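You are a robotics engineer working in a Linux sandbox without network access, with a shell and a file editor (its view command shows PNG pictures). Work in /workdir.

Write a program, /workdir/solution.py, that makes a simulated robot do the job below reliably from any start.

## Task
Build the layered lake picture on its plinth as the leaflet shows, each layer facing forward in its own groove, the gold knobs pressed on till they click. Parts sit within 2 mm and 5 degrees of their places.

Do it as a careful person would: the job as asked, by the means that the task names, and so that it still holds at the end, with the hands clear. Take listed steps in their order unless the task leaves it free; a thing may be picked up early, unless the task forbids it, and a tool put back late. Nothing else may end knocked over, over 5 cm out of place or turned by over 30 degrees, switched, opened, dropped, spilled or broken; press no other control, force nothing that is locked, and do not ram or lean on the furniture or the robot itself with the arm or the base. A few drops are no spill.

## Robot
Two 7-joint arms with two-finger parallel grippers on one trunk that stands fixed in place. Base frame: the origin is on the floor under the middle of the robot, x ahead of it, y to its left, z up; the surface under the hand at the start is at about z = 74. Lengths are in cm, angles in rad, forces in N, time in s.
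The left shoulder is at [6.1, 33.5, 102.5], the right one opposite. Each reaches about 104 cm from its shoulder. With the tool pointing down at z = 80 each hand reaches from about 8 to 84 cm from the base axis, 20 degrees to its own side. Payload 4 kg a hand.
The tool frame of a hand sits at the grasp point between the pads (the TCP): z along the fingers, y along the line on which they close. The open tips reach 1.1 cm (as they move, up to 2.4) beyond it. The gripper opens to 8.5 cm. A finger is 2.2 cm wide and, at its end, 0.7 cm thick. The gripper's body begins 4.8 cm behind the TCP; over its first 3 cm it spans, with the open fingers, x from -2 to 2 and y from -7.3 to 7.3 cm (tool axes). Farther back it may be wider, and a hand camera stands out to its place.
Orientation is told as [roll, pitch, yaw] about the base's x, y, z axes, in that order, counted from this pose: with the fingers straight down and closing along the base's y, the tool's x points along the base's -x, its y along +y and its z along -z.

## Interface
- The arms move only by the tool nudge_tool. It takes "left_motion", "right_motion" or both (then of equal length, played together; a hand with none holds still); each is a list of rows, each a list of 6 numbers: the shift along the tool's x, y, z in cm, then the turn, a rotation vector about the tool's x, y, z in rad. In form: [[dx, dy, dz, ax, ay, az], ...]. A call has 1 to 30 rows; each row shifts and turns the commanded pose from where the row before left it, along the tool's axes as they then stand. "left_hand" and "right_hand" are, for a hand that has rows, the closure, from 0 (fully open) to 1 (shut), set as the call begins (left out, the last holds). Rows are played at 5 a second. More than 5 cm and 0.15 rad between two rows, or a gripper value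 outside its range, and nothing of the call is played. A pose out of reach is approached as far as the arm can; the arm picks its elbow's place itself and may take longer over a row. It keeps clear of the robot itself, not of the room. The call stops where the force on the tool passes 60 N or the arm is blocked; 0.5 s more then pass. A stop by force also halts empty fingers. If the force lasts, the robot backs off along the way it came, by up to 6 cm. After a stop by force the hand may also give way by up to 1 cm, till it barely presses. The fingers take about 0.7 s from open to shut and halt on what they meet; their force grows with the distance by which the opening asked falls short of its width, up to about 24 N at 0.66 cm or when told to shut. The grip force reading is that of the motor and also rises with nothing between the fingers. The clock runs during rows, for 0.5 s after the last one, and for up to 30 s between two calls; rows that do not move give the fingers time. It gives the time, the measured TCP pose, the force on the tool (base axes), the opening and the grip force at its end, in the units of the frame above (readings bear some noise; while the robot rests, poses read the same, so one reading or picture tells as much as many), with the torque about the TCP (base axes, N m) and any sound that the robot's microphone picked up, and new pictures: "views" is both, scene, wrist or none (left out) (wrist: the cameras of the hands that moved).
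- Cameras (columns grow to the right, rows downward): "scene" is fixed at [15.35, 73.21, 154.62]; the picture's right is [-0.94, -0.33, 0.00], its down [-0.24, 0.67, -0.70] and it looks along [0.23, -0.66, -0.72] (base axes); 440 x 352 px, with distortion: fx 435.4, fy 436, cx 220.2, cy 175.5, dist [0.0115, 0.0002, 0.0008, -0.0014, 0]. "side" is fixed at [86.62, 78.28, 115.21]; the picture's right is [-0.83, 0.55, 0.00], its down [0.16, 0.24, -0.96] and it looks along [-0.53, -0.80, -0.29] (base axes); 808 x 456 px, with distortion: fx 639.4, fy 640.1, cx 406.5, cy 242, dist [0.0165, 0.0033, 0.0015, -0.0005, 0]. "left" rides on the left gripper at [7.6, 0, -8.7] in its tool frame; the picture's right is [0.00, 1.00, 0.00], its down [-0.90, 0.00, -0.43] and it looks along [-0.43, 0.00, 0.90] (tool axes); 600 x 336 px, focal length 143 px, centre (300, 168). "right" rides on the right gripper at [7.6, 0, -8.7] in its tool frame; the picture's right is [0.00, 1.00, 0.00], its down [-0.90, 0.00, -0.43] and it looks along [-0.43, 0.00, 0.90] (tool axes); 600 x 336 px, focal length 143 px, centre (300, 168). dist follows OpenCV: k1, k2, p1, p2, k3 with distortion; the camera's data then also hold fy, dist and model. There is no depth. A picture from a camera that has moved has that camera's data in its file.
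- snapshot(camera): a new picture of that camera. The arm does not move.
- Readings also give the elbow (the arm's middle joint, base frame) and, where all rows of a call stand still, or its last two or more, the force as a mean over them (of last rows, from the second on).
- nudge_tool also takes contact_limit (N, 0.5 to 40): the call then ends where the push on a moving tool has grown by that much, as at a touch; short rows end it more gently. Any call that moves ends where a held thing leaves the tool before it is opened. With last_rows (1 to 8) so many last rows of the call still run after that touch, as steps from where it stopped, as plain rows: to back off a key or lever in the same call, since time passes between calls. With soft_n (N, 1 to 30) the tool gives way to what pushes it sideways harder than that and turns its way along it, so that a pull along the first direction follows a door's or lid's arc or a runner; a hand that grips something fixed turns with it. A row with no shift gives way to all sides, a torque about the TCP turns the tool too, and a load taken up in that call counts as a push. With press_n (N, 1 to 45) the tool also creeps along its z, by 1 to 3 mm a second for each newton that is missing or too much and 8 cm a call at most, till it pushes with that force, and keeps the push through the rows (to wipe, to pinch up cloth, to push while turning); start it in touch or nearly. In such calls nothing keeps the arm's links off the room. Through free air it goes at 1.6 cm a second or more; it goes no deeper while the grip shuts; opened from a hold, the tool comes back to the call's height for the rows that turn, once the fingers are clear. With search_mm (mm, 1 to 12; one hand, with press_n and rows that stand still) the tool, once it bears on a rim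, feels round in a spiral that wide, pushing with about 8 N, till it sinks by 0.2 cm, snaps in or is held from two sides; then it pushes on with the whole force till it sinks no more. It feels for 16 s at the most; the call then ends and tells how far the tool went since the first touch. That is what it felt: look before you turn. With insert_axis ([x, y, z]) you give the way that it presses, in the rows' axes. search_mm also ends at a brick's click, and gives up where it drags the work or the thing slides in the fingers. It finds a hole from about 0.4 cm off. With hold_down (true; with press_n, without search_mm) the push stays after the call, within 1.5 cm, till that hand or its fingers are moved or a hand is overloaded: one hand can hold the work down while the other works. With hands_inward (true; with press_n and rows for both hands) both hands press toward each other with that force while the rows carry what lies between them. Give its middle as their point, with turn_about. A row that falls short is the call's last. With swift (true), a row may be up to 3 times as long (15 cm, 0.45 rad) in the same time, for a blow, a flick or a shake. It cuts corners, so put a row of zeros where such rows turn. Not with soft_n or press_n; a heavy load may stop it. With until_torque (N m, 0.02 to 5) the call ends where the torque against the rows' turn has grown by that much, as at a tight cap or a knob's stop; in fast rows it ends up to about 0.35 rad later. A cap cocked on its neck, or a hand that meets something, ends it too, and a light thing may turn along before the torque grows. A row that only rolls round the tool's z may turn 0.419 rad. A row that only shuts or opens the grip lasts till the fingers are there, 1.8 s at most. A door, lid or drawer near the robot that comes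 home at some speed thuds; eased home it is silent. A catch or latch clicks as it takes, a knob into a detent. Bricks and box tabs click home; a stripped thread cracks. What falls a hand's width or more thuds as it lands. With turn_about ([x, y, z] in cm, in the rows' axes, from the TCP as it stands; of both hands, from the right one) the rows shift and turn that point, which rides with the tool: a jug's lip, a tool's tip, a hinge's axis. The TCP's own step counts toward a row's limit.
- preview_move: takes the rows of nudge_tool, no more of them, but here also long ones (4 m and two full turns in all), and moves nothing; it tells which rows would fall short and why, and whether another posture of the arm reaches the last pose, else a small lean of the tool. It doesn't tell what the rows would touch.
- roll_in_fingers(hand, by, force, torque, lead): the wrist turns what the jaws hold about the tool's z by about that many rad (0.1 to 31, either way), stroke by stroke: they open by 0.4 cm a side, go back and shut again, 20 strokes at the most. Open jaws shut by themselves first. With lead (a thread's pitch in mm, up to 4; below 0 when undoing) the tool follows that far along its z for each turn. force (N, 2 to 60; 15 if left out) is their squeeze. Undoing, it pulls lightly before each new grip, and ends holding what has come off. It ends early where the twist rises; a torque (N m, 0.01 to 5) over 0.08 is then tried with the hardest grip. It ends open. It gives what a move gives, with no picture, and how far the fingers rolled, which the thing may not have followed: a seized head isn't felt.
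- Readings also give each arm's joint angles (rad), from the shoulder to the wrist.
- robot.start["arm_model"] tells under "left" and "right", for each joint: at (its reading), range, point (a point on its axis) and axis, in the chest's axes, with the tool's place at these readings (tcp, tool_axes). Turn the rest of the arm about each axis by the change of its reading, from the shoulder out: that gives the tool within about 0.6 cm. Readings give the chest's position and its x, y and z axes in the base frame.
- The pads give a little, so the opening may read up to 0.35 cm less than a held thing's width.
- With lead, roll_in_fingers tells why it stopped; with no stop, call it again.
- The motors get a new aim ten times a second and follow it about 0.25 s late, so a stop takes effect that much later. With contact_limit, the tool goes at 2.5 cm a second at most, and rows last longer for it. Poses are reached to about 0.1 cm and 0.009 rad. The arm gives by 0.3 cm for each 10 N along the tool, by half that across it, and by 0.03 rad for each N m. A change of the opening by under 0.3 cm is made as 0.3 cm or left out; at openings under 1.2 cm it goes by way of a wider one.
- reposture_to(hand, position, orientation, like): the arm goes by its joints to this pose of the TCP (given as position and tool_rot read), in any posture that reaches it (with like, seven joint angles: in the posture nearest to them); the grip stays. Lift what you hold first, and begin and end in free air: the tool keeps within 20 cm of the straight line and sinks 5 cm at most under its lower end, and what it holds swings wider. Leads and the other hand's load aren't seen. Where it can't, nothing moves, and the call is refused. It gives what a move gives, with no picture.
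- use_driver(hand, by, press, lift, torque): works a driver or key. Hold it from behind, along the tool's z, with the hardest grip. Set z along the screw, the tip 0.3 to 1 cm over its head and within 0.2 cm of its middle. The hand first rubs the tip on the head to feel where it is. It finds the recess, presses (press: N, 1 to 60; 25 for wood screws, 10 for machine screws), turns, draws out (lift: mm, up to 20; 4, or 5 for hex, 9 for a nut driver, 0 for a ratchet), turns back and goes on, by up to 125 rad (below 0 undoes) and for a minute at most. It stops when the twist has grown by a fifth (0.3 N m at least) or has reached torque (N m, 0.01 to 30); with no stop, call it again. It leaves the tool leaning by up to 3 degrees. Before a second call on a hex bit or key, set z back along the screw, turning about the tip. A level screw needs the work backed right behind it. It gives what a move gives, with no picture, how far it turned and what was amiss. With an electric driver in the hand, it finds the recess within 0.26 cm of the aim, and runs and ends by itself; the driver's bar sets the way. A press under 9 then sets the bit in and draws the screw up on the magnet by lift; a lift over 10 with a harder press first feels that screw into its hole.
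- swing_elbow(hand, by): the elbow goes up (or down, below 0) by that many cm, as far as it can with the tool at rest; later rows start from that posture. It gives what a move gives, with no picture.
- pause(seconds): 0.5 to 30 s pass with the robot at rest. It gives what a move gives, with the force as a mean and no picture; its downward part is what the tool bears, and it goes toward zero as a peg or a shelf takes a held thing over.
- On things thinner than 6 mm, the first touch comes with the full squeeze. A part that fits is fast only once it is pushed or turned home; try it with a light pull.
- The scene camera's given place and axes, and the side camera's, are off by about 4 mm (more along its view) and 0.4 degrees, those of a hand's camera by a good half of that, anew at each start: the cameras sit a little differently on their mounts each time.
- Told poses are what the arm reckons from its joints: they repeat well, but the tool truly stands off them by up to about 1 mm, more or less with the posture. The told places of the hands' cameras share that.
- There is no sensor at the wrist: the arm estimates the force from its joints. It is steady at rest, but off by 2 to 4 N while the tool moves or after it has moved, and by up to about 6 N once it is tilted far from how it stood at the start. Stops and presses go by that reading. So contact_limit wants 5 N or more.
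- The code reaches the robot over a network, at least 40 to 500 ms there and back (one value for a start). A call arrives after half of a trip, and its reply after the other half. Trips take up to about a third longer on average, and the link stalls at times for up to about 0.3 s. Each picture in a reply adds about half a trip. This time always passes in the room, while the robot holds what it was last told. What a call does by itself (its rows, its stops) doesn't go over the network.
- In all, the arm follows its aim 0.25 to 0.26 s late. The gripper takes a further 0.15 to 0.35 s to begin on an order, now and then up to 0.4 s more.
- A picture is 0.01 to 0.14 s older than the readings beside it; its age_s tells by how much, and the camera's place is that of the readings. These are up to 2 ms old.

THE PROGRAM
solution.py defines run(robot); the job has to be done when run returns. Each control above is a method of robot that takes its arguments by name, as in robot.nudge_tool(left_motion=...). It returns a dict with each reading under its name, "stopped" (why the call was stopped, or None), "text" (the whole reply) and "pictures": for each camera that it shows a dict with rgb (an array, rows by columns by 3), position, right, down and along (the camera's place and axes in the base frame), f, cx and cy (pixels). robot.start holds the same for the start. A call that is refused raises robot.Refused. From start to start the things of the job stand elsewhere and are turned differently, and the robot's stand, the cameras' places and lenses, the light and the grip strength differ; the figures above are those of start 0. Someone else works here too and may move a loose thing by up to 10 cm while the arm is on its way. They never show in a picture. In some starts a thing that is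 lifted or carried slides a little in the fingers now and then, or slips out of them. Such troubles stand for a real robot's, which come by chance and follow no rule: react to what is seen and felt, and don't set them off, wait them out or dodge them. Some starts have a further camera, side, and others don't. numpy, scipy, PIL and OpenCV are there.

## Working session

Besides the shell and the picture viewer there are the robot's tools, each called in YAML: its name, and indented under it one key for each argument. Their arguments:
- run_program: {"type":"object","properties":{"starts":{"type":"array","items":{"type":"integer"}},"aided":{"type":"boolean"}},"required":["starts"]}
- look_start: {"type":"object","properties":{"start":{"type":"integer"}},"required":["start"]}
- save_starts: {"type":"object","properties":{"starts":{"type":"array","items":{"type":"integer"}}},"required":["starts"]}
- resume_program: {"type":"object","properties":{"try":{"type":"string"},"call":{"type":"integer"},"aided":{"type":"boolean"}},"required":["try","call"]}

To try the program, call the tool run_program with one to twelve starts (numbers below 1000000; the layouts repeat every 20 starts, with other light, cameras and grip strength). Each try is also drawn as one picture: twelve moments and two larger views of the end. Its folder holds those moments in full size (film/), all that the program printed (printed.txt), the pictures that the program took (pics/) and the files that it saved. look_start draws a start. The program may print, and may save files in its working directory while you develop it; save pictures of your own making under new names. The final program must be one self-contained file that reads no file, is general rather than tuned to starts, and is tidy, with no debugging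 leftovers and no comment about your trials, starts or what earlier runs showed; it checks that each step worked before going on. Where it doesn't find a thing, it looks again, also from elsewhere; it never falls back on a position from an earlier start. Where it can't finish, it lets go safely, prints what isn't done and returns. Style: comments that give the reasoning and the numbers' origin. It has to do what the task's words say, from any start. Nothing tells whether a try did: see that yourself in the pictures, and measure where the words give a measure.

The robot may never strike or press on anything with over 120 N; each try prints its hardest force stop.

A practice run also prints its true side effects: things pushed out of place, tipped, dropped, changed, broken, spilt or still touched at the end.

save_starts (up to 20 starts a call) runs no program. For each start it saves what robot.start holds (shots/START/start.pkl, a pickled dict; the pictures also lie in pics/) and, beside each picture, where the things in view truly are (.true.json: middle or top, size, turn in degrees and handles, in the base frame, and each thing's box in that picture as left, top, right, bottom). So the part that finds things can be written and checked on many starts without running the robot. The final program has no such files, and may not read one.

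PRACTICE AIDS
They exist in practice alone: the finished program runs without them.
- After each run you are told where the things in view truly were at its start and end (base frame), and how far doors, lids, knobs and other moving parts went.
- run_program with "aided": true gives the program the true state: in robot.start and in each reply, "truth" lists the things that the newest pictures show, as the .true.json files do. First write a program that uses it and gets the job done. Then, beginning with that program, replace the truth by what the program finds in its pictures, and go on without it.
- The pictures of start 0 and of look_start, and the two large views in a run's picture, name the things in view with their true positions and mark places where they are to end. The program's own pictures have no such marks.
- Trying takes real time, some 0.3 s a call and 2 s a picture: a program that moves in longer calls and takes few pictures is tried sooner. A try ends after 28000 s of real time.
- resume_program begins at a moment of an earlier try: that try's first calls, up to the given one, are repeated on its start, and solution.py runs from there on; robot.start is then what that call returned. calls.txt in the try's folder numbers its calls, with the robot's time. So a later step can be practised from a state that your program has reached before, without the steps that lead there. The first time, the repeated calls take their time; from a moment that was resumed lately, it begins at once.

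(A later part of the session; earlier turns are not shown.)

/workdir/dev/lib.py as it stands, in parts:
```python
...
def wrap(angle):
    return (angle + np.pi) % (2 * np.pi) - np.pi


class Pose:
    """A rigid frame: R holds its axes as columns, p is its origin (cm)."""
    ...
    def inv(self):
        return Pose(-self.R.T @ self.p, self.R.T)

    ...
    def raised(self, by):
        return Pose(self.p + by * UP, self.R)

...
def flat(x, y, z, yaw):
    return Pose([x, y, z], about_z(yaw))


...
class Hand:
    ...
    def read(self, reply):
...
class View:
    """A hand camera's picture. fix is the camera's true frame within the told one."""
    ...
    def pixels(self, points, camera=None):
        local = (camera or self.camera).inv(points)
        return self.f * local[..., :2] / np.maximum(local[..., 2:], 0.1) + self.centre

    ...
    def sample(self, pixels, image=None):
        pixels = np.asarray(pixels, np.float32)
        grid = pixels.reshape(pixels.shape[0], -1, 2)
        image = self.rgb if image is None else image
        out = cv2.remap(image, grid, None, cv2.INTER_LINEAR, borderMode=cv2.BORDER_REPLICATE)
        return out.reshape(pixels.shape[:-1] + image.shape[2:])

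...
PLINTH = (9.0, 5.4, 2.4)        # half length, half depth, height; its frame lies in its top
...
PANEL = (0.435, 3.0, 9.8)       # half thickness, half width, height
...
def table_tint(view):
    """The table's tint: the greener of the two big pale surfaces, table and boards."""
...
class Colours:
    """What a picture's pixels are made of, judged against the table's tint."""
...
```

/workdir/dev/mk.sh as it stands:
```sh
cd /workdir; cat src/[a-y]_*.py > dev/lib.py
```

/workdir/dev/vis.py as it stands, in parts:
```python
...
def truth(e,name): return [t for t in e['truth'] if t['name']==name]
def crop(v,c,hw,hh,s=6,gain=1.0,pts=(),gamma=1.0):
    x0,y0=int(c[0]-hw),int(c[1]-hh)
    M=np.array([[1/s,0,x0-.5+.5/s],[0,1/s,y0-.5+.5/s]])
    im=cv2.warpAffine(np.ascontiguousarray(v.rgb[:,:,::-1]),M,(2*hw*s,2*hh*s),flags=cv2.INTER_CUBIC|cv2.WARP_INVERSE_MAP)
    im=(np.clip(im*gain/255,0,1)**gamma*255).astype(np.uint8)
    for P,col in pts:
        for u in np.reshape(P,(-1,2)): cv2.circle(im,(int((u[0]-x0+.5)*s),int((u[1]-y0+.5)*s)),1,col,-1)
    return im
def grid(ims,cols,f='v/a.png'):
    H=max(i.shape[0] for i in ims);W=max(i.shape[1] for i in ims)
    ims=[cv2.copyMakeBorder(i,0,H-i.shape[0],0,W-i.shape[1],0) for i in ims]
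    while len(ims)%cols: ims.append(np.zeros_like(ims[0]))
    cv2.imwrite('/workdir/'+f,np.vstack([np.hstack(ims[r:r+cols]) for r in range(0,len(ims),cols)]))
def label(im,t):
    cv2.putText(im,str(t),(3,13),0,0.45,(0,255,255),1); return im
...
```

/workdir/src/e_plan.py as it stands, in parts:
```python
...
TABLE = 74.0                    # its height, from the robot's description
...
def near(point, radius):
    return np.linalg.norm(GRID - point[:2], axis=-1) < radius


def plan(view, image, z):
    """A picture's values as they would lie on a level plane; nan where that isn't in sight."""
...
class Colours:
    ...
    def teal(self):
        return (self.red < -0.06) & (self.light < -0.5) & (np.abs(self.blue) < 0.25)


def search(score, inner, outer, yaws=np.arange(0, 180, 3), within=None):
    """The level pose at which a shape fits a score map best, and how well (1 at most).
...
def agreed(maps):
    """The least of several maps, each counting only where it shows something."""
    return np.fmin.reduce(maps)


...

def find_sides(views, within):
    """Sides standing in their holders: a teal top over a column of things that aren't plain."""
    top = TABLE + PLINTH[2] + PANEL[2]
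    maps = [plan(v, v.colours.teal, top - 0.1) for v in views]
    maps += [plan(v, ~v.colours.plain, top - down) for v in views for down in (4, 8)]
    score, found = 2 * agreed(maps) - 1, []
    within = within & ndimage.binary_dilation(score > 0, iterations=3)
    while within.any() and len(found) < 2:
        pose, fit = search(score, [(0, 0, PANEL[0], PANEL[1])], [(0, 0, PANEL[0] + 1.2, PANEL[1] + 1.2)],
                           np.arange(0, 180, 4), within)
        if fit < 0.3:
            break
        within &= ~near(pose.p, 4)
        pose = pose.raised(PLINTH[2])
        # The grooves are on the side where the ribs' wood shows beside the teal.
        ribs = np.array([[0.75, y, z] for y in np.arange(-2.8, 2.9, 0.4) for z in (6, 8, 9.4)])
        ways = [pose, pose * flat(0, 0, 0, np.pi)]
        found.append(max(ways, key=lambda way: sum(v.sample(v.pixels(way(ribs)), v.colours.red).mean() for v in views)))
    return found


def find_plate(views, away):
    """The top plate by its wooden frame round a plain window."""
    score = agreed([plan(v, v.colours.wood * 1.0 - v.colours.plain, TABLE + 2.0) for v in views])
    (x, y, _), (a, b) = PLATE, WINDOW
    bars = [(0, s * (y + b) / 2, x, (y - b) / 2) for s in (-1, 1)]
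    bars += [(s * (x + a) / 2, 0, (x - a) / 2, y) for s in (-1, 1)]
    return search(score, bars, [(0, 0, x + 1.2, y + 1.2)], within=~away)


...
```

```bash
cd /workdir && for s in 2 6 10 13 15 18; do echo "== $s"; cut -c1-220 runs/009_start$s/notes.txt | head -30; done; cat dev/t20.py dev/lay.py
```

```text
== 2
   before swing [ 0.63  0.52  1.28  1.58 -0.5   1.42 -2.45]
   #1 t2 swing l {'hand': 'left', 'by': 30} [ 48.3   40.48 102.75] F [ 0.5  0.5 -0.3] w 8.52 left hand out of reach, approached as far as the arm can: row 1 [ 0.24  0.33  0.58  1.56 -0.19  1.3  -2.77]
survey [39.1  3.  76.4] 0.9335235953330994 [ 43.9 -31.2  74. ] 0.8144187927246094 [ 43.9 -23.1  74.8] 0.678898274898529 [42.4 28.5 74.8] 0.7285267114639282
cal right [-0.12 -0.21  0.16] [0.16 0.07 0.02] [-0.13 -0.17  0.  ] 590 600
  board [ 43.9 -23.4  74.8] 0.0 0.8114996552467346
!! set_side (1,) no side stands on the board 14
  board [ 43.9 -23.4  74.8] 0.0 0.8164331316947937
!! set_side (1,) no side stands on the board 18
Traceback (most recent call last):
  File "solution.py", line 1249, in run
    for sign in sorted((-1,1),key=lambda s:-np.linalg.norm(b.plinth([s*7,0,0])-b.board.p)): attempt(b.set_side,sign)
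                                                                                            ~~~~~~~^^^^^^^^^^^^^^^^^
  File "solution.py", line 1246, in attempt
    raise Trouble('gave up')
<run_path>.Trouble: gave up

== 6
   before swing [-0.92  0.58 -1.54  1.59  0.58  1.54  2.5 ]
   #1 t2 swing l {'hand': 'left', 'by': 30} [ 43.73  32.33 106.41] F [-1.8  0.6 -0.1] w 8.52 left hand out of reach, approached as far as the arm can: row 1 [-0.57  0.24 -0.74  1.6   0.16  1.37  2.96]
survey [55.3  3.3 76.4] 0.8699345588684082 [ 52.3 -31.5  74. ] 0.8207497000694275 [ 50.5 -22.5  74.8] 0.6310781836509705 [51.4 26.1 74.8] 0.599139392375946
cal right [ 0.01 -0.01  0.42] [-0.37 -0.11 -0.09] [ 0.03 -0.07  0.  ] 579 600
  board [ 52.6 -23.7  74.8] 177.0 0.7552971243858337
!! set_side (1,) no side stands on the board 14
  board [ 52.6 -23.7  74.8] 0.0 0.7600459456443787
!! set_side (1,) no side stands on the board 18
Traceback (most recent call last):
  File "solution.py", line 1249, in run
    for sign in sorted((-1,1),key=lambda s:-np.linalg.norm(b.plinth([s*7,0,0])-b.board.p)): attempt(b.set_side,sign)
                                                                                            ~~~~~~~^^^^^^^^^^^^^^^^^
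  File "solution.py", line 1246, in attempt
    raise Trouble('gave up')
<run_path>.Trouble: gave up

== 10
   before swing [-0.82  0.69 -1.67  1.5   0.69  1.68  2.36]
   #1 t2 swing l {'hand': 'left', 'by': 30} [ 44.81  30.66 108.4 ] F [-0.9 -0.9 -0.4] w 8.53 left hand out of reach, approached as far as the arm can: row 1 [-0.63  0.3  -0.93  1.51  0.24  1.45  2.83]
survey [35.8 -5.7 76.4] 0.9290053248405457 [ 39.1 -36.3  74. ] 0.7312474846839905 [ 39.1 -28.5  74.8] 0.7212358713150024 [38.2 19.5 74.8] 0.7037853002548218
cal right [0.   0.03 0.24] [-0.02 -0.01  0.  ] [ 0.02 -0.1   0.  ] 580 600
  board [ 39.1 -28.5  74.8] 0.0 0.8344727754592896
!! set_side (1,) no side stands on the board 14
  board [ 39.1 -28.5  74.8] 0.0 0.8236169219017029
!! set_side (1,) no side stands on the board 18
Traceback (most recent call last):
  File "solution.py", line 1249, in run
    for sign in sorted((-1,1),key=lambda s:-np.linalg.norm(b.plinth([s*7,0,0])-b.board.p)): attempt(b.set_side,sign)
                                                                                            ~~~~~~~^^^^^^^^^^^^^^^^^
  File "solution.py", line 1246, in attempt
    raise Trouble('gave up')
<run_path>.Trouble: gave up

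== 13
survey [43.3  8.4 76.4] 0.8991891741752625 [ 40.  -26.1  74. ] 0.8045975565910339 [ 39.4 -18.3  74.8] 0.7069609761238098 [38.2 33.6 74.8] 0.6649494767189026
cal right [-0.31 -0.04  0.36] [-0.08  0.17  0.01] [ 0.25 -0.03  0.  ] 582 600
   before swing [ 1.41  0.93  1.07  1.13 -0.78  1.48 -1.57]
   #10 t19 swing r {'hand': 'right', 'by': 30} [39.82 15.36 92.95] F [0.4 1.4 0. ] w 8.51 right hand out of reach, approached as far as the arm can: row 1 [ 1.09  0.76  0.27  1.11 -0.18  1.29 -1.92]
  board [ 39.7 -18.3  74.8] 3.0000000000000004 0.8027456998825073
!! set_side (1,) no side stands on the board 14
  board [ 39.7 -18.3  74.8] 3.0000000000000004 0.7961379885673523
side seen 8 [ 0.02  0.09 -0.  ] [ 0.   -0.14  1.92] 65 76
  ~true in hand 9 grooved frame side [0.19 0.08 4.73] tilt 1
  ~true in hand 10 grooved frame side [-0.09 -0.16  4.7 ] tilt 0
  plinth 10 [0.01 0.02 0.09] -0.26 [0.01 0.01] 138 166
  held 10 [-0.01 -0.04  0.03] [-0.45 -0.43 -0.02] 58 71
  side depth [ 0.07 -0.02 -0.09]
  plinth 11 [-0.04 -0.03 -0.01] -0.10 [0.01 0.01] 162 174
  board [ 39.7 -18.3  74.8] 3.0000000000000004 0.811509370803833
!! set_side (-1,) no side stands on the board 37
  board [ 39.7 -18.3  74.8] 3.0000000000000004 0.8054422736167908
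!! set_side (-1,) no side stands on the board 41
Traceback (most recent call last):
  File "solution.py", line 1249, in run
    for sign in sorted((-1,1),key=lambda s:-np.linalg.norm(b.plinth([s*7,0,0])-b.board.p)): attempt(b.set_side,sign)
                                                                                            ~~~~~~~^^^^^^^^^^^^^^^^^
  File "solution.py", line 1246, in attempt
    raise Trouble('gave up')
<run_path>.Trouble: gave up

== 15
survey [38.2  9.  76.4] 0.9333169460296631 [ 38.8 -26.4  74. ] 0.8338876366615295 [ 38.5 -18.6  74.8] 0.705145001411438 [37.9 31.2 74.8] 0.7329182624816895
cal right [-0.13  0.04  0.  ] [-0.37  0.01  0.06] [ 0.39  0.09 -0.  ] 588 600
   before swing [ 1.94  0.25  1.63  1.83 -0.26  1.33 -1.81]
   #12 t26 swing r {'hand': 'right', 'by': 30} [ 32.51 -14.03 104.46] F [-0.8 -0.5 -0.3] w 8.52 right hand out of reach, approached as far as the arm can: row 1 [ 1.93  0.19  1.54  1.83 -0.2   1.31 -1.91]
  board [ 38.8 -18.6  74.8] 0.0 0.813916027545929
!! set_side (1,) no side stands on the board 14
  board [ 38.8 -18.6  74.8] 0.0 0.8053739666938782
!! set_side (1,) no side stands on the board 18
Traceback (most recent call last):
  File "solution.py", line 1249, in run
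    for sign in sorted((-1,1),key=lambda s:-np.linalg.norm(b.plinth([s*7,0,0])-b.board.p)): attempt(b.set_side,sign)
                                                                                            ~~~~~~~^^^^^^^^^^^^^^^^^
  File "solution.py", line 1246, in attempt
    raise Trouble('gave up')
<run_path>.Trouble: gave up

== 18
   before swing [-0.56  0.69 -1.13  1.46  0.63  1.39  2.55]
   #1 t2 swing l {'hand': 'left', 'by': 30} [53.24 30.09 98.96] F [ 0.4  0.  -0.5] w 8.51 left hand out of reach, approached as far as the arm can: row 1 [-0.27  0.49 -0.51  1.47  0.25  1.25  2.87]
survey [48.7 -1.5 76.4] 0.8960780501365662 [ 49.  -36.6  74. ] 0.8259189128875732 [ 49.  -28.5  74.8] 0.6651083827018738 [49.6 21.6 74.8] 0.7079104781150818
cal right [0.07 0.08 0.15] [ 0.04 -0.09 -0.06] [-0.02  0.03  0.  ] 581 600
  board [ 49.  -28.8  74.8] 0.0 0.8051103949546814
side seen 6 [-0.14  0.04 -0.01] [-0.09 -0.04 -1.44] 76 77
  ~true in hand 7 grooved frame side [-0.13 -0.19  4.78] tilt 1
  ~true in hand 8 grooved frame side [-0.23  0.05  4.73] tilt 1
  plinth 8 [ 0.04 -0.01 -0.02] -0.22 [0.01 0.02] 119 123
  held 8 [-0.05 -0.07 -0.07] [0.04 0.62 0.03] 69 70
   #25 t48 nudge r {'contact_limit': 6} [54.9   1.66 86.23] F [-0.8 -0.5  1. ] w 1.41 stopped in row 7 (right hand): the force on the tool changed by as much as was asked 
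  side depth [-0.03  0.05 -0.06]
  plinth 9 [ 0.03 -0.01  0.  ] 0.15 [0.01 0.02] 122 126
  board [ 49.  -28.8  74.8] 0.0 0.8282599449157715
!! set_side (-1,) no side stands on the board 33
  board [ 49.  -28.8  74.8] 0.0 0.8384497165679932
!! set_side (-1,) no side stands on the board 37
Traceback (most recent call last):
  File "solution.py", line 1249, in run
    for sign in sorted((-1,1),key=lambda s:-np.linalg.norm(b.plinth([s*7,0,0])-b.board.p)): attempt(b.set_side,sign)
                                                                                            ~~~~~~~^^^^^^^^^^^^^^^^^
  File "solution.py", line 1246, in attempt
    raise Trouble('gave up')
<run_path>.Trouble: gave up

exec(open('dev/vis.py').read())
ims=[]
for s in (106,19,14):
    pic=pickle.load(open(f'shots/{s}/start.pkl','rb'))['pictures']['right'] if s<100 else pickle.load(open(f'runs/008_start{s-100}/log.pkl','rb'))[0]['pic']
    v=View(pic,Pose(),8.5); c=v.colours=Colours(v.rgb,table_tint(v))
    a=np.nan_to_num(plan(v,v.rgb,74.8))[:,:,::-1]; r=np.nan_to_num(plan(v,c.red,74.8))
    m=np.nan_to_num(plan(v,np.stack([c.plain&~c.table,c.table,c.wood],-1)*255.,74.8))
    ims+=[a.astype(np.uint8),cv2.applyColorMap(np.clip((r+.05)*255/.2,0,255).astype(np.uint8),cv2.COLORMAP_JET),m.astype(np.uint8)]
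grid(ims,3)
import pickle,json,glob,numpy as np
def layout(s):
    T={}
    for f in glob.glob(f'/workdir/shots/{s}/pics/*.true.json'):
        d=json.load(open(f)); d=d if isinstance(d,list) else d['things']
        for t in d: T[(t['name'],tuple(t['centre']))]=t
    return list(T.values())
if __name__=='__main__':
  for s in range(20):
    T=layout(s); g=lambda n:[t for t in T if t['name']==n]
    f=lambda t:'(%.0f,%.0f,%.1f y%d t%d)'%(*t['centre'],t['yaw'],t['tilt'])
    print(s,'P',*map(f,g('picture plinth')),'pl',*map(f,g('open top plate')),'K',*map(f,g('gold knob')),'R',*map(f,g('pegged paper rose')),'L',*map(f,g('lake picture leaflet')))
  print({t['name']:t['size'] for s in range(20) for t in layout(s)})
```

```bash
cd /workdir && cat >> dev/vis.py <<'E'
def load(path):
    L=pickle.load(open(path+'/log.pkl','rb')); tables={}
    for i,e in enumerate(L):
        v=View(e['pic'],Pose(e['fp'],e['fR']),e['w'])
        if e['side'] not in tables: tables[e['side']]=table_tint(v)
        v.colours=Colours(v.rgb,tables[e['side']]); v.index=i; e['v']=v
    return L
E
cat > dev/t21.py <<'E'
exec(open('dev/vis.py').read())
ims=[]
for s in (2,6,15):
    L=load(f'runs/009_start{s}')
    for e in L[4:6]:
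        v=e['v']; T=truth(e,'grooved frame side')
        if s==2: print(T)
        c=np.mean([t['centre'] for t in T],0); p=v.pixels(c)
        ims.append(label(crop(v,p,45,45,4),(s,e['tag'][:9])))
        m=crop(v,p,45,45,4); rgb=v.rgb; v.rgb=np.stack([v.colours.teal,~v.colours.plain,v.colours.wood],-1).astype(np.float32)*255
        ims.append(crop(v,p,45,45,4)); v.rgb=rgb
grid(ims,4)
E
python3 dev/t21.py
```

```text
[{'name': 'grooved frame side', 'centre': [51.5, -16.3, 81.5], 'size': [1.4, 6.0, 13.0], 'yaw': -90.0, 'tilt': 0, 'foot_top_z': [75.0, 88.0]}, {'name': 'grooved frame side', 'centre': [51.5, -23.3, 81.5], 'size': [1.4, 6.0, 13.0], 'yaw': -90.0, 'tilt': 0, 'foot_top_z': [75.0, 88.0]}]
[{'name': 'grooved frame side', 'centre': [51.5, -16.3, 81.5], 'size': [1.4, 6.0, 13.0], 'yaw': -90.0, 'tilt': 0, 'foot_top_z': [75.0, 88.0]}, {'name': 'grooved frame side', 'centre': [51.5, -23.3, 81.5], 'size': [1.4, 6.0, 13.0], 'yaw': -90.0, 'tilt': 0, 'foot_top_z': [75.0, 88.0]}]
```

View /workdir/v/a.png

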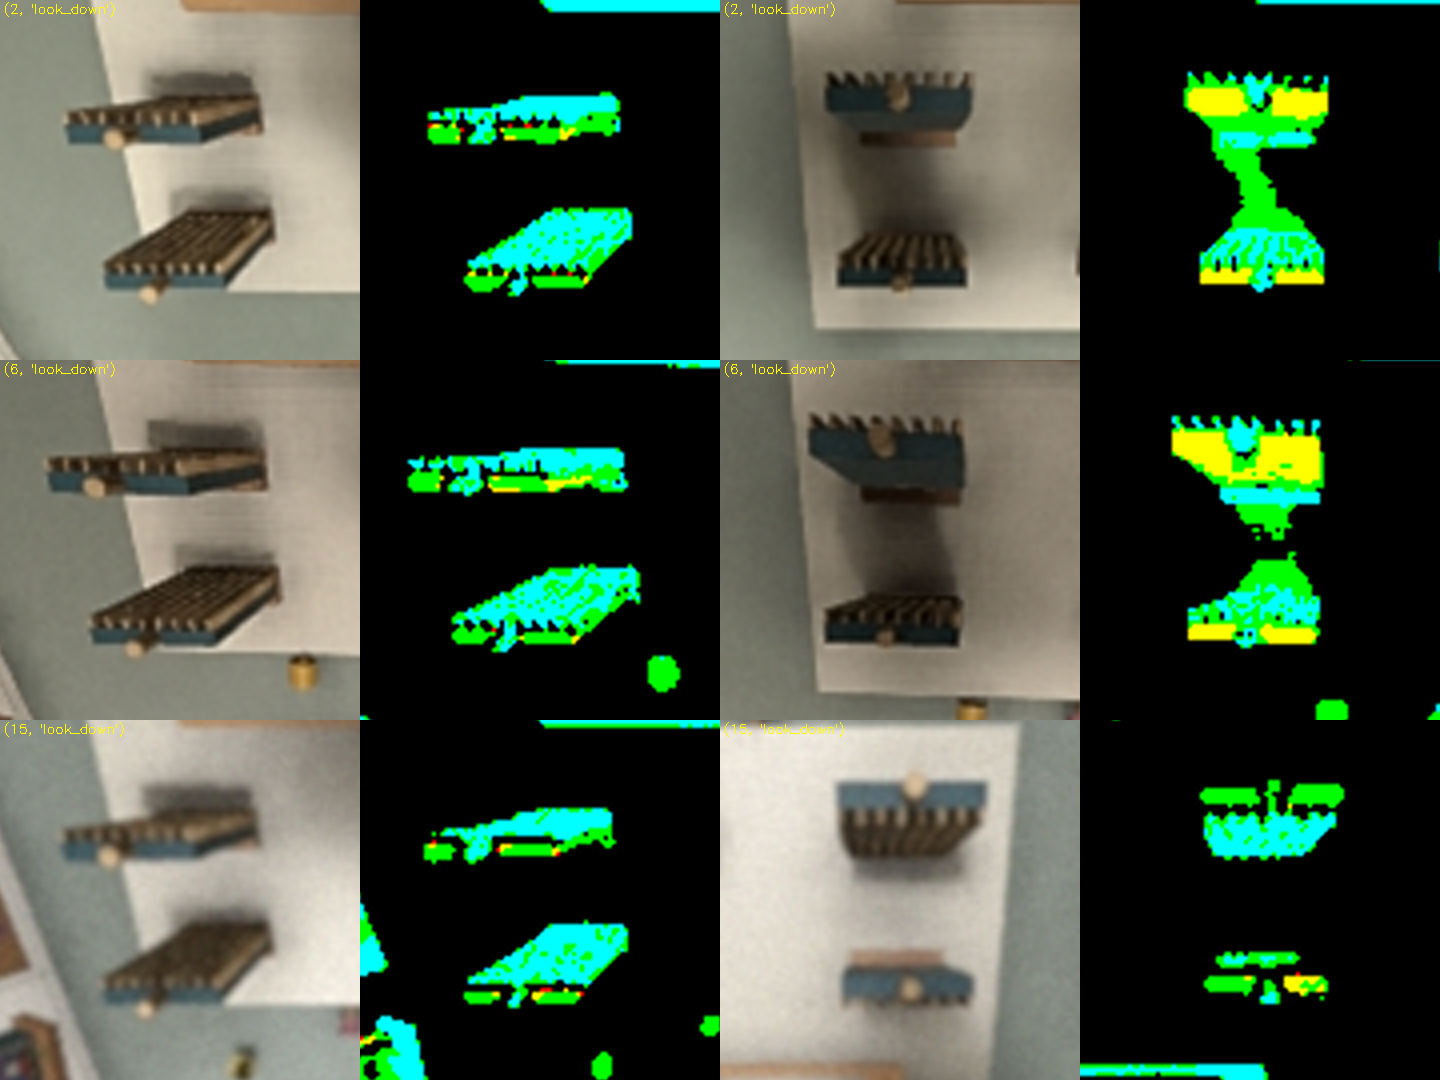

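```bash
cd /workdir && cat > dev/t22.py <<'E'
exec(open('dev/vis.py').read())
for s in (2,6,10,13,15,18):
    L=load(f'runs/009_start{s}')
    for e in L[4:6]:
        v=e['v']; T=truth(e,'grooved frame side'); out=[]
        for t in T:
            P=flat(*t['centre'][:2],76.4,np.radians(t['yaw']))*Pose([-.26,0,0])
            top=v.sample(v.pixels(P([[0,y,9.8] for y in (-2.5,-2,-1.5,1.5,2,2.5)])),v.colours.tint)
            out.append(np.median(top,0))
            if P.inv(v.camera.p)[0]<-3: out.append(('back',np.median(v.sample(v.pixels(P([[-.435,y,5] for y in (-2,-1,0,1,2)])),v.colours.tint),0)))
        print(s,v.camera.p,*out)
E
python3 dev/t22.py
```

```text
2 [ 38.17 -25.94 113.09] [-0.22  0.12 -0.34] [-0.23  0.12 -0.38]
2 [ 50.23 -19.9  113.05] [-0.27  0.07 -1.2 ] [-0.22  0.1  -1.07] ('back', array([-0.03,  0.01, -0.95], dtype=float32))
6 [ 44.62 -25.63 112.79] [-0.22  0.11 -0.39] [-0.26  0.13 -0.38]
6 [ 56.65 -19.45 112.76] [-0.29  0.06 -1.25] [-0.26  0.12 -0.94] ('back', array([-0.1 ,  0.02, -0.93], dtype=float32))
10 [ 33.19 -31.58 113.02] [-0.24  0.12 -0.38] [-0.23  0.12 -0.4 ]
10 [ 45.15 -25.42 112.92] [-0.18  0.08 -1.11] [-0.3   0.09 -1.13]
13 [ 33.45 -20.98 112.89] [-0.23  0.12 -0.38] [-0.26  0.13 -0.36]
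13 [ 45.47 -14.98 112.84] [-0.2   0.04 -1.45] [-0.32  0.1  -1.  ]
15 [ 32.45 -21.58 113.2 ] [-0.15  0.08 -0.36] [-0.12  0.09 -0.35]
15 [ 44.59 -15.68 113.2 ] [-0.13  0.1  -0.28] [-0.16  0.12 -0.44]
18 [ 43.14 -31.53 113.02] [-0.23  0.1  -0.52] [-0.21  0.1  -0.54]
18 [ 55.02 -25.55 113.07] [-0.17  0.   -1.53] [-0.34  0.09 -1.3 ]
```

```bash
cd /workdir && python3 - <<'E'
import re
p='src/e_plan.py'; s=open(p).read()
s=s.replace("return (self.red < -0.06) & (self.light < -0.5) & (np.abs(self.blue) < 0.25)","return (self.red < -0.05) & (self.light < -0.15) & (np.abs(self.blue) < 0.25)")
a=s.index("def find_sides"); b=s.index("def find_plate")
s=s[:a]+'''def find_sides(views, within):
    """Sides standing in their holders: a teal top, either side of the pin, over a dark column."""
    top = TABLE + PLINTH[2] + PANEL[2]
    maps = [plan(v, v.colours.teal, top - 0.1) for v in views]
    maps += [plan(v, ~v.colours.plain | (v.colours.light < -0.25), top - down) for v in views for down in (4, 8)]
    score, found = 2 * agreed(maps) - 1, []
    within = within & ndimage.binary_dilation(score > 0, iterations=8)
    while within.any() and len(found) < 2:
        pose, fit = search(score, [(0, s * 1.9, PANEL[0], 1.1) for s in (-1, 1)],
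                           [(0, s * 2.5, PANEL[0] + 1.2, 1.7) for s in (-1, 1)], np.arange(0, 180, 3), within)
        if fit < 0.25:
            break
        within &= ~near(pose.p, 5)
        pose = pose.raised(PLINTH[2])
        # The grooves are on the side where the ribs' wood shows beside the teal.
        ribs = np.array([[0.8, y, PANEL[2] - 0.1] for y in np.arange(-2.8, 2.9, 0.2) if abs(y) > 1])
        ways = [pose, pose * flat(0, 0, 0, np.pi)]
        reds = [sum(v.sample(v.pixels(way(ribs)), v.colours.red).mean() for v in views) for way in ways]
        note("  side", pose.p, fit, reds)
        found.append(ways[int(np.argmax(reds))])
    return found


'''+s[b:]
open(p,'w').write(s)
E
sh dev/mk.sh; cat > dev/t23.py <<'E'
exec(open('dev/vis.py').read())
def note(*a): print('   ',*a)
for s in (2,6,10,13,15,18):
    L=load(f'runs/009_start{s}')
    ids=[i for i,e in enumerate(L) if e['tag'].startswith('look_down<') and i>0]
    for i in ids[::2]:
        V=[L[i]['v'],L[i+1]['v']]
        T=truth(L[i],'grooved frame side'); c=np.mean([t['centre'] for t in truth(L[0],'grooved frame side')],0)
        S=find_sides(V,near(c,20))
        for P in S:
            t=min(T,key=lambda t:np.linalg.norm(t['centre'][:2]-P.p[:2]))
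            print(s,i,P([.26,0,0])[:2]-t['centre'][:2],np.degrees(wrap(P.yaw-np.radians(t['yaw']))).round())
E
python3 dev/t23.py
```

```text
      side [ 51.4 -15.9  76.4] 0.5362620949745178 [np.float32(0.09009475), np.float32(0.4104988)]
      side [43.3 -2.7 76.4] 0.517593502998352 [np.float32(0.48593003), np.float32(0.47192872)]
2 4 [-0.1   0.14] 0.0
2 4 [-8.39 13.77] -132.0
      side [ 51.7 -22.8  76.4] 0.575426459312439 [np.float32(0.15015817), np.float32(0.32169902)]
      side [ 51.7 -16.2  76.4] 0.5308418869972229 [np.float32(0.020258967), np.float32(0.42330855)]
2 6 [0.2  0.24] 0.0
2 6 [ 0.2  -0.16] 0.0
      side [ 60.4 -16.5  76.4] 0.624279797077179 [np.float32(0.10849447), np.float32(0.49654442)]
      side [ 60.4 -23.4  76.4] 0.5905855298042297 [np.float32(0.0053629614), np.float32(0.3658173)]
6 4 [ 0.1  -0.16] 1.0
6 4 [ 0.3  -0.06] 1.0
      side [ 60.4 -16.5  76.4] 0.5558504462242126 [np.float32(0.067681484), np.float32(0.4909969)]
      side [ 60.4 -23.4  76.4] 0.5366936922073364 [np.float32(0.047223438), np.float32(0.3700514)]
6 6 [ 0.1  -0.16] 1.0
6 6 [ 0.3  -0.06] 1.0
      side [ 46.9 -21.   76.4] 0.7162914872169495 [np.float32(0.080737896), np.float32(0.3853386)]
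      side [ 46.9 -27.9  76.4] 0.5650893449783325 [np.float32(0.09536211), np.float32(0.35875395)]
10 4 [ 0.4  -0.06] 0.0
10 4 [0.4  0.04] 0.0
      side [ 46.9 -27.9  76.4] 0.5895664095878601 [np.float32(0.11221224), np.float32(0.3456958)]
      side [ 46.6 -21.3  76.4] 0.5601866245269775 [np.float32(0.030608665), np.float32(0.454116)]
10 6 [0.4  0.04] 0.0
10 6 [ 0.1  -0.36] 0.0
      side [ 47.5 -17.1  76.4] 0.5436230301856995 [np.float32(0.11817157), np.float32(0.41289806)]
      side [ 46.9 -10.2  76.4] 0.5050482749938965 [np.float32(0.080066316), np.float32(0.482061)]
13 4 [0.23 0.14] 2.0
13 4 [0.01 0.04] -1.0
      side [ 47.5 -17.1  76.4] 0.5743178725242615 [np.float32(0.1353766), np.float32(0.4303437)]
      side [ 46.6 -10.2  76.4] 0.5710188746452332 [np.float32(0.0822268), np.float32(0.41625437)]
13 6 [0.23 0.14] 2.0
13 6 [-0.3   0.04] -4.0
      side [ 47.2 -17.1  76.4] 0.5249353051185608 [np.float32(0.13852634), np.float32(0.4603876)]
      side [46.9  0.6 76.4] 0.4932470917701721 [np.float32(0.42417735), np.float32(0.42621368)]
13 12 [-0.07  0.14] 2.0
13 12 [-3.53 -6.56] 110.0
      side [ 47.2 -17.1  76.4] 0.5497915148735046 [np.float32(0.14541638), np.float32(0.46929014)]
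      side [46.9  0.6 76.4] 0.4944620430469513 [np.float32(0.37885177), np.float32(0.4346524)]
13 14 [-0.07  0.14] 2.0
13 14 [-3.53 -6.56] 110.0
      side [61.6 -2.7 76.4] 0.5967588424682617 [np.float32(0.31557047), np.float32(0.17457584)]
      side [ 46.3 -34.5  76.4] 0.4728328287601471 [np.float32(0.28334954), np.float32(0.25827375)]
15 4 [15.01  8.74] -159.0
15 4 [ -0.12 -16.05] 162.0
      side [61.6 -2.7 76.4] 0.6111795902252197 [np.float32(0.15382662), np.float32(0.19891948)]
      side [ 46.6 -11.1  76.4] 0.5581269860267639 [np.float32(0.08372399), np.float32(0.39961308)]
15 6 [15.19  8.26] 21.0
15 6 [ 0.1  -0.16] 0.0
      side [ 56.8 -21.3  76.4] 0.6326424479484558 [np.float32(0.058950547), np.float32(0.43606475)]
      side [ 56.8 -28.2  76.4] 0.5254514813423157 [np.float32(0.044027045), np.float32(0.33968884)]
18 4 [ 0.3  -0.26] 0.0
18 4 [ 0.3  -0.16] 0.0
      side [ 56.8 -28.2  76.4] 0.5887629389762878 [np.float32(0.06572223), np.float32(0.3332148)]
      side [ 53.8 -44.1  76.4] 0.5222880840301514 [np.float32(0.11882466), np.float32(0.10413098)]
18 10 [ 0.3  -0.16] 0.0
18 10 [ -2.7  -15.54] -180.0
      side [ 56.8 -28.2  76.4] 0.5141080617904663 [np.float32(0.0970566), np.float32(0.34537703)]
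      side [ 53.8 -44.1  76.4] 0.5070264339447021 [np.float32(0.115216926), np.float32(0.1033177)]
18 12 [ 0.3  -0.16] 0.0
18 12 [ -2.7  -15.54] -180.0
```

```bash
cd /workdir && python3 - <<'E'
p='src/e_plan.py'; s=open(p).read()
s=s.replace("maps = [plan(v, v.colours.teal, top - 0.1) for v in views]","maps = [np.nan_to_num(plan(v, v.colours.teal, top - 0.1)) for v in views]")
s=s.replace("        if fit < 0.25:\n            break\n        within &= ~near(pose.p, 5)","        if fit < 0.3:\n            break\n        within &= ~near(pose.p, 5)")
s=s.replace('note("  side", pose.p, fit, reds)','note("  side", pose.p, "%.2f" % fit, np.array(reds))')
open(p,'w').write(s)
E
sh dev/mk.sh; python3 dev/t23.py | grep -v '^  ' ; python3 dev/t23.py | grep '^  ' | awk '{print $(NF-2)}' | tr '\n' ' '
```

```text
2 4 [-0.1   0.14] 0.0
2 4 [0.2  0.24] 0.0
2 6 [0.2  0.24] 0.0
2 6 [ 0.2  -0.16] 0.0
6 4 [ 0.1  -0.16] 1.0
6 4 [ 0.3  -0.06] 1.0
6 6 [ 0.1  -0.16] 1.0
6 6 [ 0.3  -0.06] 1.0
10 4 [ 0.4  -0.06] 0.0
10 4 [0.4  0.04] 0.0
10 6 [0.4  0.04] 0.0
10 6 [ 0.1  -0.36] 0.0
13 4 [0.23 0.14] 2.0
13 4 [0.01 0.04] -1.0
13 6 [0.23 0.14] 2.0
13 6 [-0.3   0.04] -4.0
13 12 [-0.07  0.14] 2.0
13 14 [-0.07  0.14] 2.0
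15 4 [ 0.1  -0.16] 0.0
15 4 [ 0.1  -0.06] 0.0
15 6 [ 0.1  -0.16] 0.0
15 6 [ 0.1  -0.06] 0.0
18 4 [ 0.3  -0.26] 0.0
18 4 [ 0.3  -0.16] 0.0
18 10 [ 0.3  -0.16] 0.0
18 12 [ 0.3  -0.16] 0.0
0.54 0.51 0.58 0.53 [0.11 0.59 0.56 0.54 0.72 0.57 0.59 0.56 0.54 0.51 0.57 0.57 0.52 0.55 0.43 0.42 [0.08 0.56 0.63 0.53 0.59 0.51 
```

```bash
cd /workdir && cat dev/lib.py dev/rec.py dev/e5.py > solution.py && python3 -c "import ast;ast.parse(open('solution.py').read())"
```

```text
(no output)
```

run_program:
  starts: [2,6,10,13,15,18]
  aided: true

```text
start 2: the program ran to its end; ended at 148 s after 88 calls; force stops 0; side effects: sb mountain is still touched; picture: runs/010_start2/film.png
truly, at the start (base frame, cm): picture plinth middle [39.2, 2.7, 75.2], turned 52.0 degrees; grooved frame side middle [51.5, -16.3, 81.5], turned -90.0 degrees; grooved frame side middle [51.5, -23.3, 81.5], turned -90.0 degrees; window mount middle [34.7, 27.9, 79.6], turned -88.0 degrees; reeds layer middle [42.3, 28.2, 79.6], turned -88.0 degrees; boat layer middle [49.9, 28.5, 79.6], turned -88.0 degrees; lake layer middle [30.9, 27.8, 79.6], turned -88.0 degrees; pines layer middle [53.7, 28.7, 79.6], turned -88.0 degrees; mountain layer middle [38.5, 28.1, 79.6], turned -88.0 degrees; sky layer middle [46.1, 28.4, 79.6], turned -88.0 degrees; open top plate middle [44.0, -31.3, 75.9], turned 0.0 degrees; pegged paper rose middle [32.3, -30.6, 76.1], turned 161.0 degrees; pegged paper rose middle [40.3, -16.8, 76.4], turned 44.0 degrees; gold knob middle [27.4, -25.5, 74.9], turned -102.0 degrees; gold knob middle [36.2, -9.6, 74.9], turned 178.0 degrees; picture frame board middle [44.0, -23.5, 75.2], turned -90.0 degrees
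truly, at the end (base frame, cm): picture plinth middle [39.2, 2.7, 75.2], turned 52.0 degrees; grooved frame side middle [42.1, 8.9, 81.5], turned -128.0 degrees; grooved frame side middle [34.0, -1.8, 81.5], turned 53.0 degrees; window mount middle [34.7, 28.1, 79.6], turned -90.0 degrees; reeds layer middle [42.3, 28.2, 79.6], turned -89.0 degrees; boat layer middle [49.9, 28.3, 79.6], turned -89.0 degrees; lake layer middle [30.9, 28.1, 79.6], turned -90.0 degrees; pines layer middle [53.7, 28.4, 79.6], turned -89.0 degrees; mountain layer middle [37.1, 5.1, 97.0], turned 52.0 degrees; sky layer middle [36.1, 5.0, 81.2], turned 53.0 degrees; open top plate middle [44.0, -31.3, 75.9], turned 0.0 degrees; pegged paper rose middle [32.3, -30.6, 76.1], turned 161.0 degrees; pegged paper rose middle [40.3, -16.8, 76.4], turned 44.0 degrees; gold knob middle [27.4, -25.5, 74.9], turned -102.0 degrees; gold knob middle [36.2, -9.6, 74.9], turned 178.0 degrees; cardboard base middle [47.4, -43.3, 74.5], turned 88.0 degrees
!! set_layer ('mountain',) the mountain layer doesn't slide in

start 6: the program ran to its end; ended at 128 s after 74 calls; force stops 0; side effects: sb sky is still touched; picture: runs/010_start6/film.png
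truly, at the start (base frame, cm): picture plinth middle [55.6, 3.3, 75.2], turned 14.0 degrees; grooved frame side middle [60.3, -16.6, 81.5], turned -91.0 degrees; grooved frame side middle [60.1, -23.6, 81.5], turned -91.0 degrees; window mount middle [44.2, 26.6, 79.6], turned -93.0 degrees; reeds layer middle [51.8, 26.3, 79.6], turned -93.0 degrees; boat layer middle [59.4, 25.9, 79.6], turned -93.0 degrees; lake layer middle [40.4, 26.8, 79.6], turned -93.0 degrees; pines layer middle [63.2, 25.7, 79.6], turned -93.0 degrees; mountain layer middle [48.0, 26.4, 79.6], turned -93.0 degrees; sky layer middle [55.6, 26.1, 79.6], turned -93.0 degrees; open top plate middle [52.4, -31.4, 75.9], turned -1.0 degrees; pegged paper rose middle [49.5, -9.8, 74.8], turned 55.0 degrees; pegged paper rose middle [39.1, -25.8, 76.1], turned 37.0 degrees; gold knob middle [56.9, -9.7, 74.9], turned 174.0 degrees; gold knob middle [44.3, -9.8, 74.9], turned -2.0 degrees; picture frame board middle [52.6, -23.6, 75.2], turned -91.0 degrees
truly, at the end (base frame, cm): picture plinth middle [55.6, 3.2, 75.2], turned 14.0 degrees; grooved frame side middle [61.8, 6.1, 81.5], turned -166.0 degrees; grooved frame side middle [48.8, 3.1, 81.5], turned 13.0 degrees; window mount middle [44.1, 26.6, 79.6], turned -94.0 degrees; reeds layer middle [51.7, 26.1, 79.6], turned -94.0 degrees; boat layer middle [59.3, 25.6, 79.6], turned -94.0 degrees; lake layer middle [40.3, 26.9, 79.6], turned -94.0 degrees; pines layer middle [63.0, 25.3, 79.6], turned -94.0 degrees; mountain layer middle [47.9, 26.4, 79.6], turned -94.0 degrees; sky layer middle [55.5, 7.1, 96.9], turned 13.0 degrees; open top plate middle [52.4, -31.4, 75.9], turned -1.0 degrees; pegged paper rose middle [49.5,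 -9.8, 74.8], turned 55.0 degrees; pegged paper rose middle [39.1, -25.8, 76.1], turned 37.0 degrees; gold knob middle [56.9, -9.7, 74.9], turned 174.0 degrees; gold knob middle [44.3, -9.8, 74.9], turned -2.0 degrees; cardboard base middle [52.7, -44.3, 74.5], turned 88.0 degrees
!! set_layer ('sky',) the sky layer doesn't slide in

start 10: the program ran to its end; ended at 115 s after 74 calls; force stops 0; side effects: sb sky is still touched; picture: runs/010_start10/film.png
truly, at the start (base frame, cm): picture plinth middle [35.7, -5.6, 75.2], turned 179.0 degrees; grooved frame side middle [46.5, -21.2, 81.5], turned -90.0 degrees; grooved frame side middle [46.5, -28.2, 81.5], turned -90.0 degrees; window mount middle [30.4, 19.9, 79.6], turned -92.0 degrees; reeds layer middle [38.0, 19.6, 79.6], turned -92.0 degrees; boat layer middle [45.6, 19.3, 79.6], turned -92.0 degrees; lake layer middle [26.6, 20.1, 79.6], turned -92.0 degrees; pines layer middle [49.4, 19.1, 79.6], turned -92.0 degrees; mountain layer middle [34.2, 19.8, 79.6], turned -92.0 degrees; sky layer middle [41.8, 19.5, 79.6], turned -92.0 degrees; open top plate middle [39.0, -36.3, 75.9], turned 0.0 degrees; pegged paper rose middle [36.7, -18.5, 75.6], turned -39.0 degrees; pegged paper rose middle [29.5, -22.9, 76.1], turned -134.0 degrees; gold knob middle [26.9, -31.1, 75.8], turned -34.0 degrees; gold knob middle [40.5, -16.1, 75.8], turned 152.0 degrees; lake picture leaflet middle [69.6, -5.3, 87.3], turned -95.0 degrees
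truly, at the end (base frame, cm): picture plinth middle [35.7, -5.5, 75.2], turned 179.0 degrees; grooved frame side middle [28.9, -6.8, 81.5], turned -1.0 degrees; grooved frame side middle [42.3, -7.1, 81.5], turned 178.0 degrees; window mount middle [30.3, 20.0, 79.6], turned -93.0 degrees; reeds layer middle [37.9, 19.6, 79.6], turned -93.0 degrees; boat layer middle [45.5, 19.2, 79.6], turned -93.0 degrees; lake layer middle [26.5, 20.2, 79.6], turned -93.0 degrees; pines layer middle [49.3, 19.1, 79.6], turned -93.0 degrees; mountain layer middle [34.1, 19.8, 79.6], turned -93.0 degrees; sky layer middle [34.3, -9.3, 96.3], turned 179.0 degrees; open top plate middle [39.0, -36.3, 75.9], turned 0.0 degrees; pegged paper rose middle [36.7, -18.5, 75.6], turned -39.0 degrees; pegged paper rose middle [29.5, -22.9, 76.1], turned -134.0 degrees; gold knob middle [26.9, -31.1, 75.8], turned -34.0 degrees; gold knob middle [40.5, -16.1, 75.8], turned 152.0 degrees; cardboard base middle [36.2, -49.2, 74.5], turned 92.0 degrees
!! set_layer ('sky',) the sky layer doesn't slide in

start 13: the program ran to its end; ended at 143 s after 75 calls; force stops 0; side effects: sb sky is still touched; picture: runs/010_start13/film.png
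truly, at the start (base frame, cm): picture plinth middle [43.8, 8.6, 75.2], turned -26.0 degrees; grooved frame side middle [46.9, -10.5, 81.5], turned -86.0 degrees; grooved frame side middle [47.3, -17.5, 81.5], turned -86.0 degrees; window mount middle [31.4, 33.5, 79.6], turned -90.0 degrees; reeds layer middle [39.0, 33.5, 79.6], turned -90.0 degrees; boat layer middle [46.6, 33.5, 79.6], turned -90.0 degrees; lake layer middle [27.6, 33.5, 79.6], turned -90.0 degrees; pines layer middle [50.4, 33.5, 79.6], turned -90.0 degrees; mountain layer middle [35.2, 33.5, 79.6], turned -90.0 degrees; sky layer middle [42.8, 33.5, 79.6], turned -90.0 degrees; open top plate middle [40.4, -26.0, 75.9], turned 4.0 degrees; pegged paper rose middle [24.6, -17.7, 74.8], turned -106.0 degrees; pegged paper rose middle [41.0, -19.3, 76.1], turned -12.0 degrees; gold knob middle [31.6, -16.5, 75.8], turned 115.0 degrees; gold knob middle [22.9, -6.1, 74.9], turned 84.0 degrees; picture layer board middle [39.0, 33.5, 75.0], turned -90.0 degrees
truly, at the end (base frame, cm): picture plinth middle [43.8, 8.7, 75.2], turned -27.0 degrees; grooved frame side middle [50.4, 6.9, 81.5], turned 154.0 degrees; grooved frame side middle [38.5, 12.9, 81.5], turned -27.0 degrees; window mount middle [31.4, 33.5, 79.6], turned -90.0 degrees; reeds layer middle [39.0, 33.5, 79.6], turned -90.0 degrees; boat layer middle [46.6, 33.5, 79.6], turned -90.0 degrees; lake layer middle [27.6, 33.5, 79.6], turned -90.0 degrees; pines layer middle [50.4, 33.4, 79.6], turned -90.0 degrees; mountain layer middle [35.2, 33.5, 79.6], turned -90.0 degrees; sky layer middle [46.2, 11.9, 97.0], turned -26.0 degrees; open top plate middle [40.4, -26.0, 75.9], turned 4.0 degrees; pegged paper rose middle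 [24.6, -17.8, 74.8], turned -107.0 degrees; pegged paper rose middle [41.0, -19.3, 76.1], turned -12.0 degrees; gold knob middle [31.6, -16.5, 75.8], turned 115.0 degrees; gold knob middle [22.9, -6.1, 74.9], turned 84.0 degrees; lake picture leaflet middle [70.9, 4.3, 87.3], turned -89.0 degrees
!! set_layer ('sky',) the sky layer doesn't slide in

start 15: the program ran to its end; ended at 188 s after 82 calls; force stops 0; side effects: none; picture: runs/010_start15/film.png
truly, at the start (base frame, cm): picture plinth middle [38.6, 9.6, 75.2], turned 9.0 degrees; grooved frame side middle [46.5, -11.2, 81.5], turned -90.0 degrees; grooved frame side middle [46.5, -18.2, 81.5], turned -90.0 degrees; window mount middle [30.8, 32.2, 79.6], turned -94.0 degrees; reeds layer middle [38.4, 31.7, 79.6], turned -94.0 degrees; boat layer middle [46.0, 31.2, 79.6], turned -94.0 degrees; lake layer middle [27.0, 32.5, 79.6], turned -94.0 degrees; pines layer middle [49.7, 30.9, 79.6], turned -94.0 degrees; mountain layer middle [34.6, 32.0, 79.6], turned -94.0 degrees; sky layer middle [42.2, 31.4, 79.6], turned -94.0 degrees; open top plate middle [39.0, -26.3, 75.9], turned 0.0 degrees; pegged paper rose middle [38.9, -4.7, 74.8], turned -22.0 degrees; pegged paper rose middle [47.1, -1.3, 75.3], turned -145.0 degrees; gold knob middle [22.6, -10.1, 74.9], turned 88.0 degrees; gold knob middle [28.5, -8.1, 75.8], turned -158.0 degrees; lake picture leaflet middle [68.5, 0.4, 87.3], turned -85.0 degrees
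truly, at the end (base frame, cm): picture plinth middle [38.7, 9.7, 75.2], turned 9.0 degrees; grooved frame side middle [45.1, 12.1, 81.5], turned -171.0 degrees; grooved frame side middle [31.9, 10.0, 81.5], turned 9.0 degrees; window mount middle [30.8, 32.2, 79.6], turned -94.0 degrees; reeds layer middle [38.4, 31.7, 79.6], turned -94.0 degrees; boat layer middle [46.0, 31.2, 79.6], turned -94.0 degrees; lake layer middle [27.0, 32.5, 79.6], turned -94.0 degrees; pines layer middle [49.7, 30.9, 79.6], turned -94.0 degrees; mountain layer middle [34.6, 32.0, 79.6], turned -94.0 degrees; sky layer middle [38.2, 13.4, 81.2], turned 9.0 degrees; open top plate middle [39.0, -26.3, 75.9], turned 0.0 degrees; pegged paper rose middle [38.9, -4.7, 74.8], turned -22.0 degrees; pegged paper rose middle [47.1, -1.3, 75.3], turned -145.0 degrees; gold knob middle [22.6, -10.1, 74.9], turned 88.0 degrees; gold knob middle [28.5, -8.1, 75.8], turned -158.0 degrees; picture layer board middle [38.4, 31.7, 75.0], turned -94.0 degrees
!! set_layer ('sky',) the sky layer isn't where it was
!! set_layer ('mountain',) out of the left hand's reach
!! set_layer ('mountain',) out of the left hand's reach

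start 18: the program ran to its end; ended at 129 s after 74 calls; force stops 0; side effects: sb sky is still touched; picture: runs/010_start18/film.png
truly, at the start (base frame, cm): picture plinth middle [48.6, -1.0, 75.2], turned 13.0 degrees; grooved frame side middle [56.5, -21.3, 81.5], turned -90.0 degrees; grooved frame side middle [56.5, -28.3, 81.5], turned -90.0 degrees; window mount middle [41.9, 21.4, 79.6], turned -86.0 degrees; reeds layer middle [49.5, 21.9, 79.6], turned -86.0 degrees; boat layer middle [57.0, 22.4, 79.6], turned -86.0 degrees; lake layer middle [38.1, 21.1, 79.6], turned -86.0 degrees; pines layer middle [60.8, 22.6, 79.6], turned -86.0 degrees; mountain layer middle [45.7, 21.6, 79.6], turned -86.0 degrees; sky layer middle [53.2, 22.1, 79.6], turned -86.0 degrees; open top plate middle [49.0, -36.3, 75.9], turned 0.0 degrees; pegged paper rose middle [47.2, -12.1, 75.3], turned -15.0 degrees; pegged paper rose middle [35.8, -35.2, 76.1], turned 10.0 degrees; gold knob middle [34.1, -26.8, 75.0], turned -112.0 degrees; gold knob middle [48.4, -27.7, 75.8], turned 93.0 degrees; picture layer board middle [49.5, 21.9, 75.0], turned -86.0 degrees
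truly, at the end (base frame, cm): picture plinth middle [48.6, -1.1, 75.2], turned 13.0 degrees; grooved frame side middle [54.9, 1.8, 81.5], turned -167.0 degrees; grooved frame side middle [41.8, -1.2, 81.5], turned 13.0 degrees; window mount middle [41.8, 21.5, 79.6], turned -87.0 degrees; reeds layer middle [49.4, 21.9, 79.6], turned -87.0 degrees; boat layer middle [56.9, 22.2, 79.6], turned -87.0 degrees; lake layer middle [38.0, 21.3, 79.6], turned -87.0 degrees; pines layer middle [60.7, 22.4, 79.6], turned -87.0 degrees; mountain layer middle [45.6, 21.7, 79.6], turned -87.0 degrees; sky layer middle [48.8, 2.8, 96.9], turned 13.0 degrees; open top plate middle [49.0, -36.3, 75.9], turned 0.0 degrees; pegged paper rose middle [47.2, -12.1, 75.3], turned -15.0 degrees; pegged paper rose middle [35.8, -35.2, 76.1], turned 11.0 degrees; gold knob middle [34.1, -26.8, 75.0], turned -112.0 degrees; gold knob middle [48.4, -27.7, 75.8], turned 94.0 degrees; cardboard base middle [48.8, -48.3, 74.5], turned 92.0 degrees
!! set_layer ('sky',) the sky layer doesn't slide in
```

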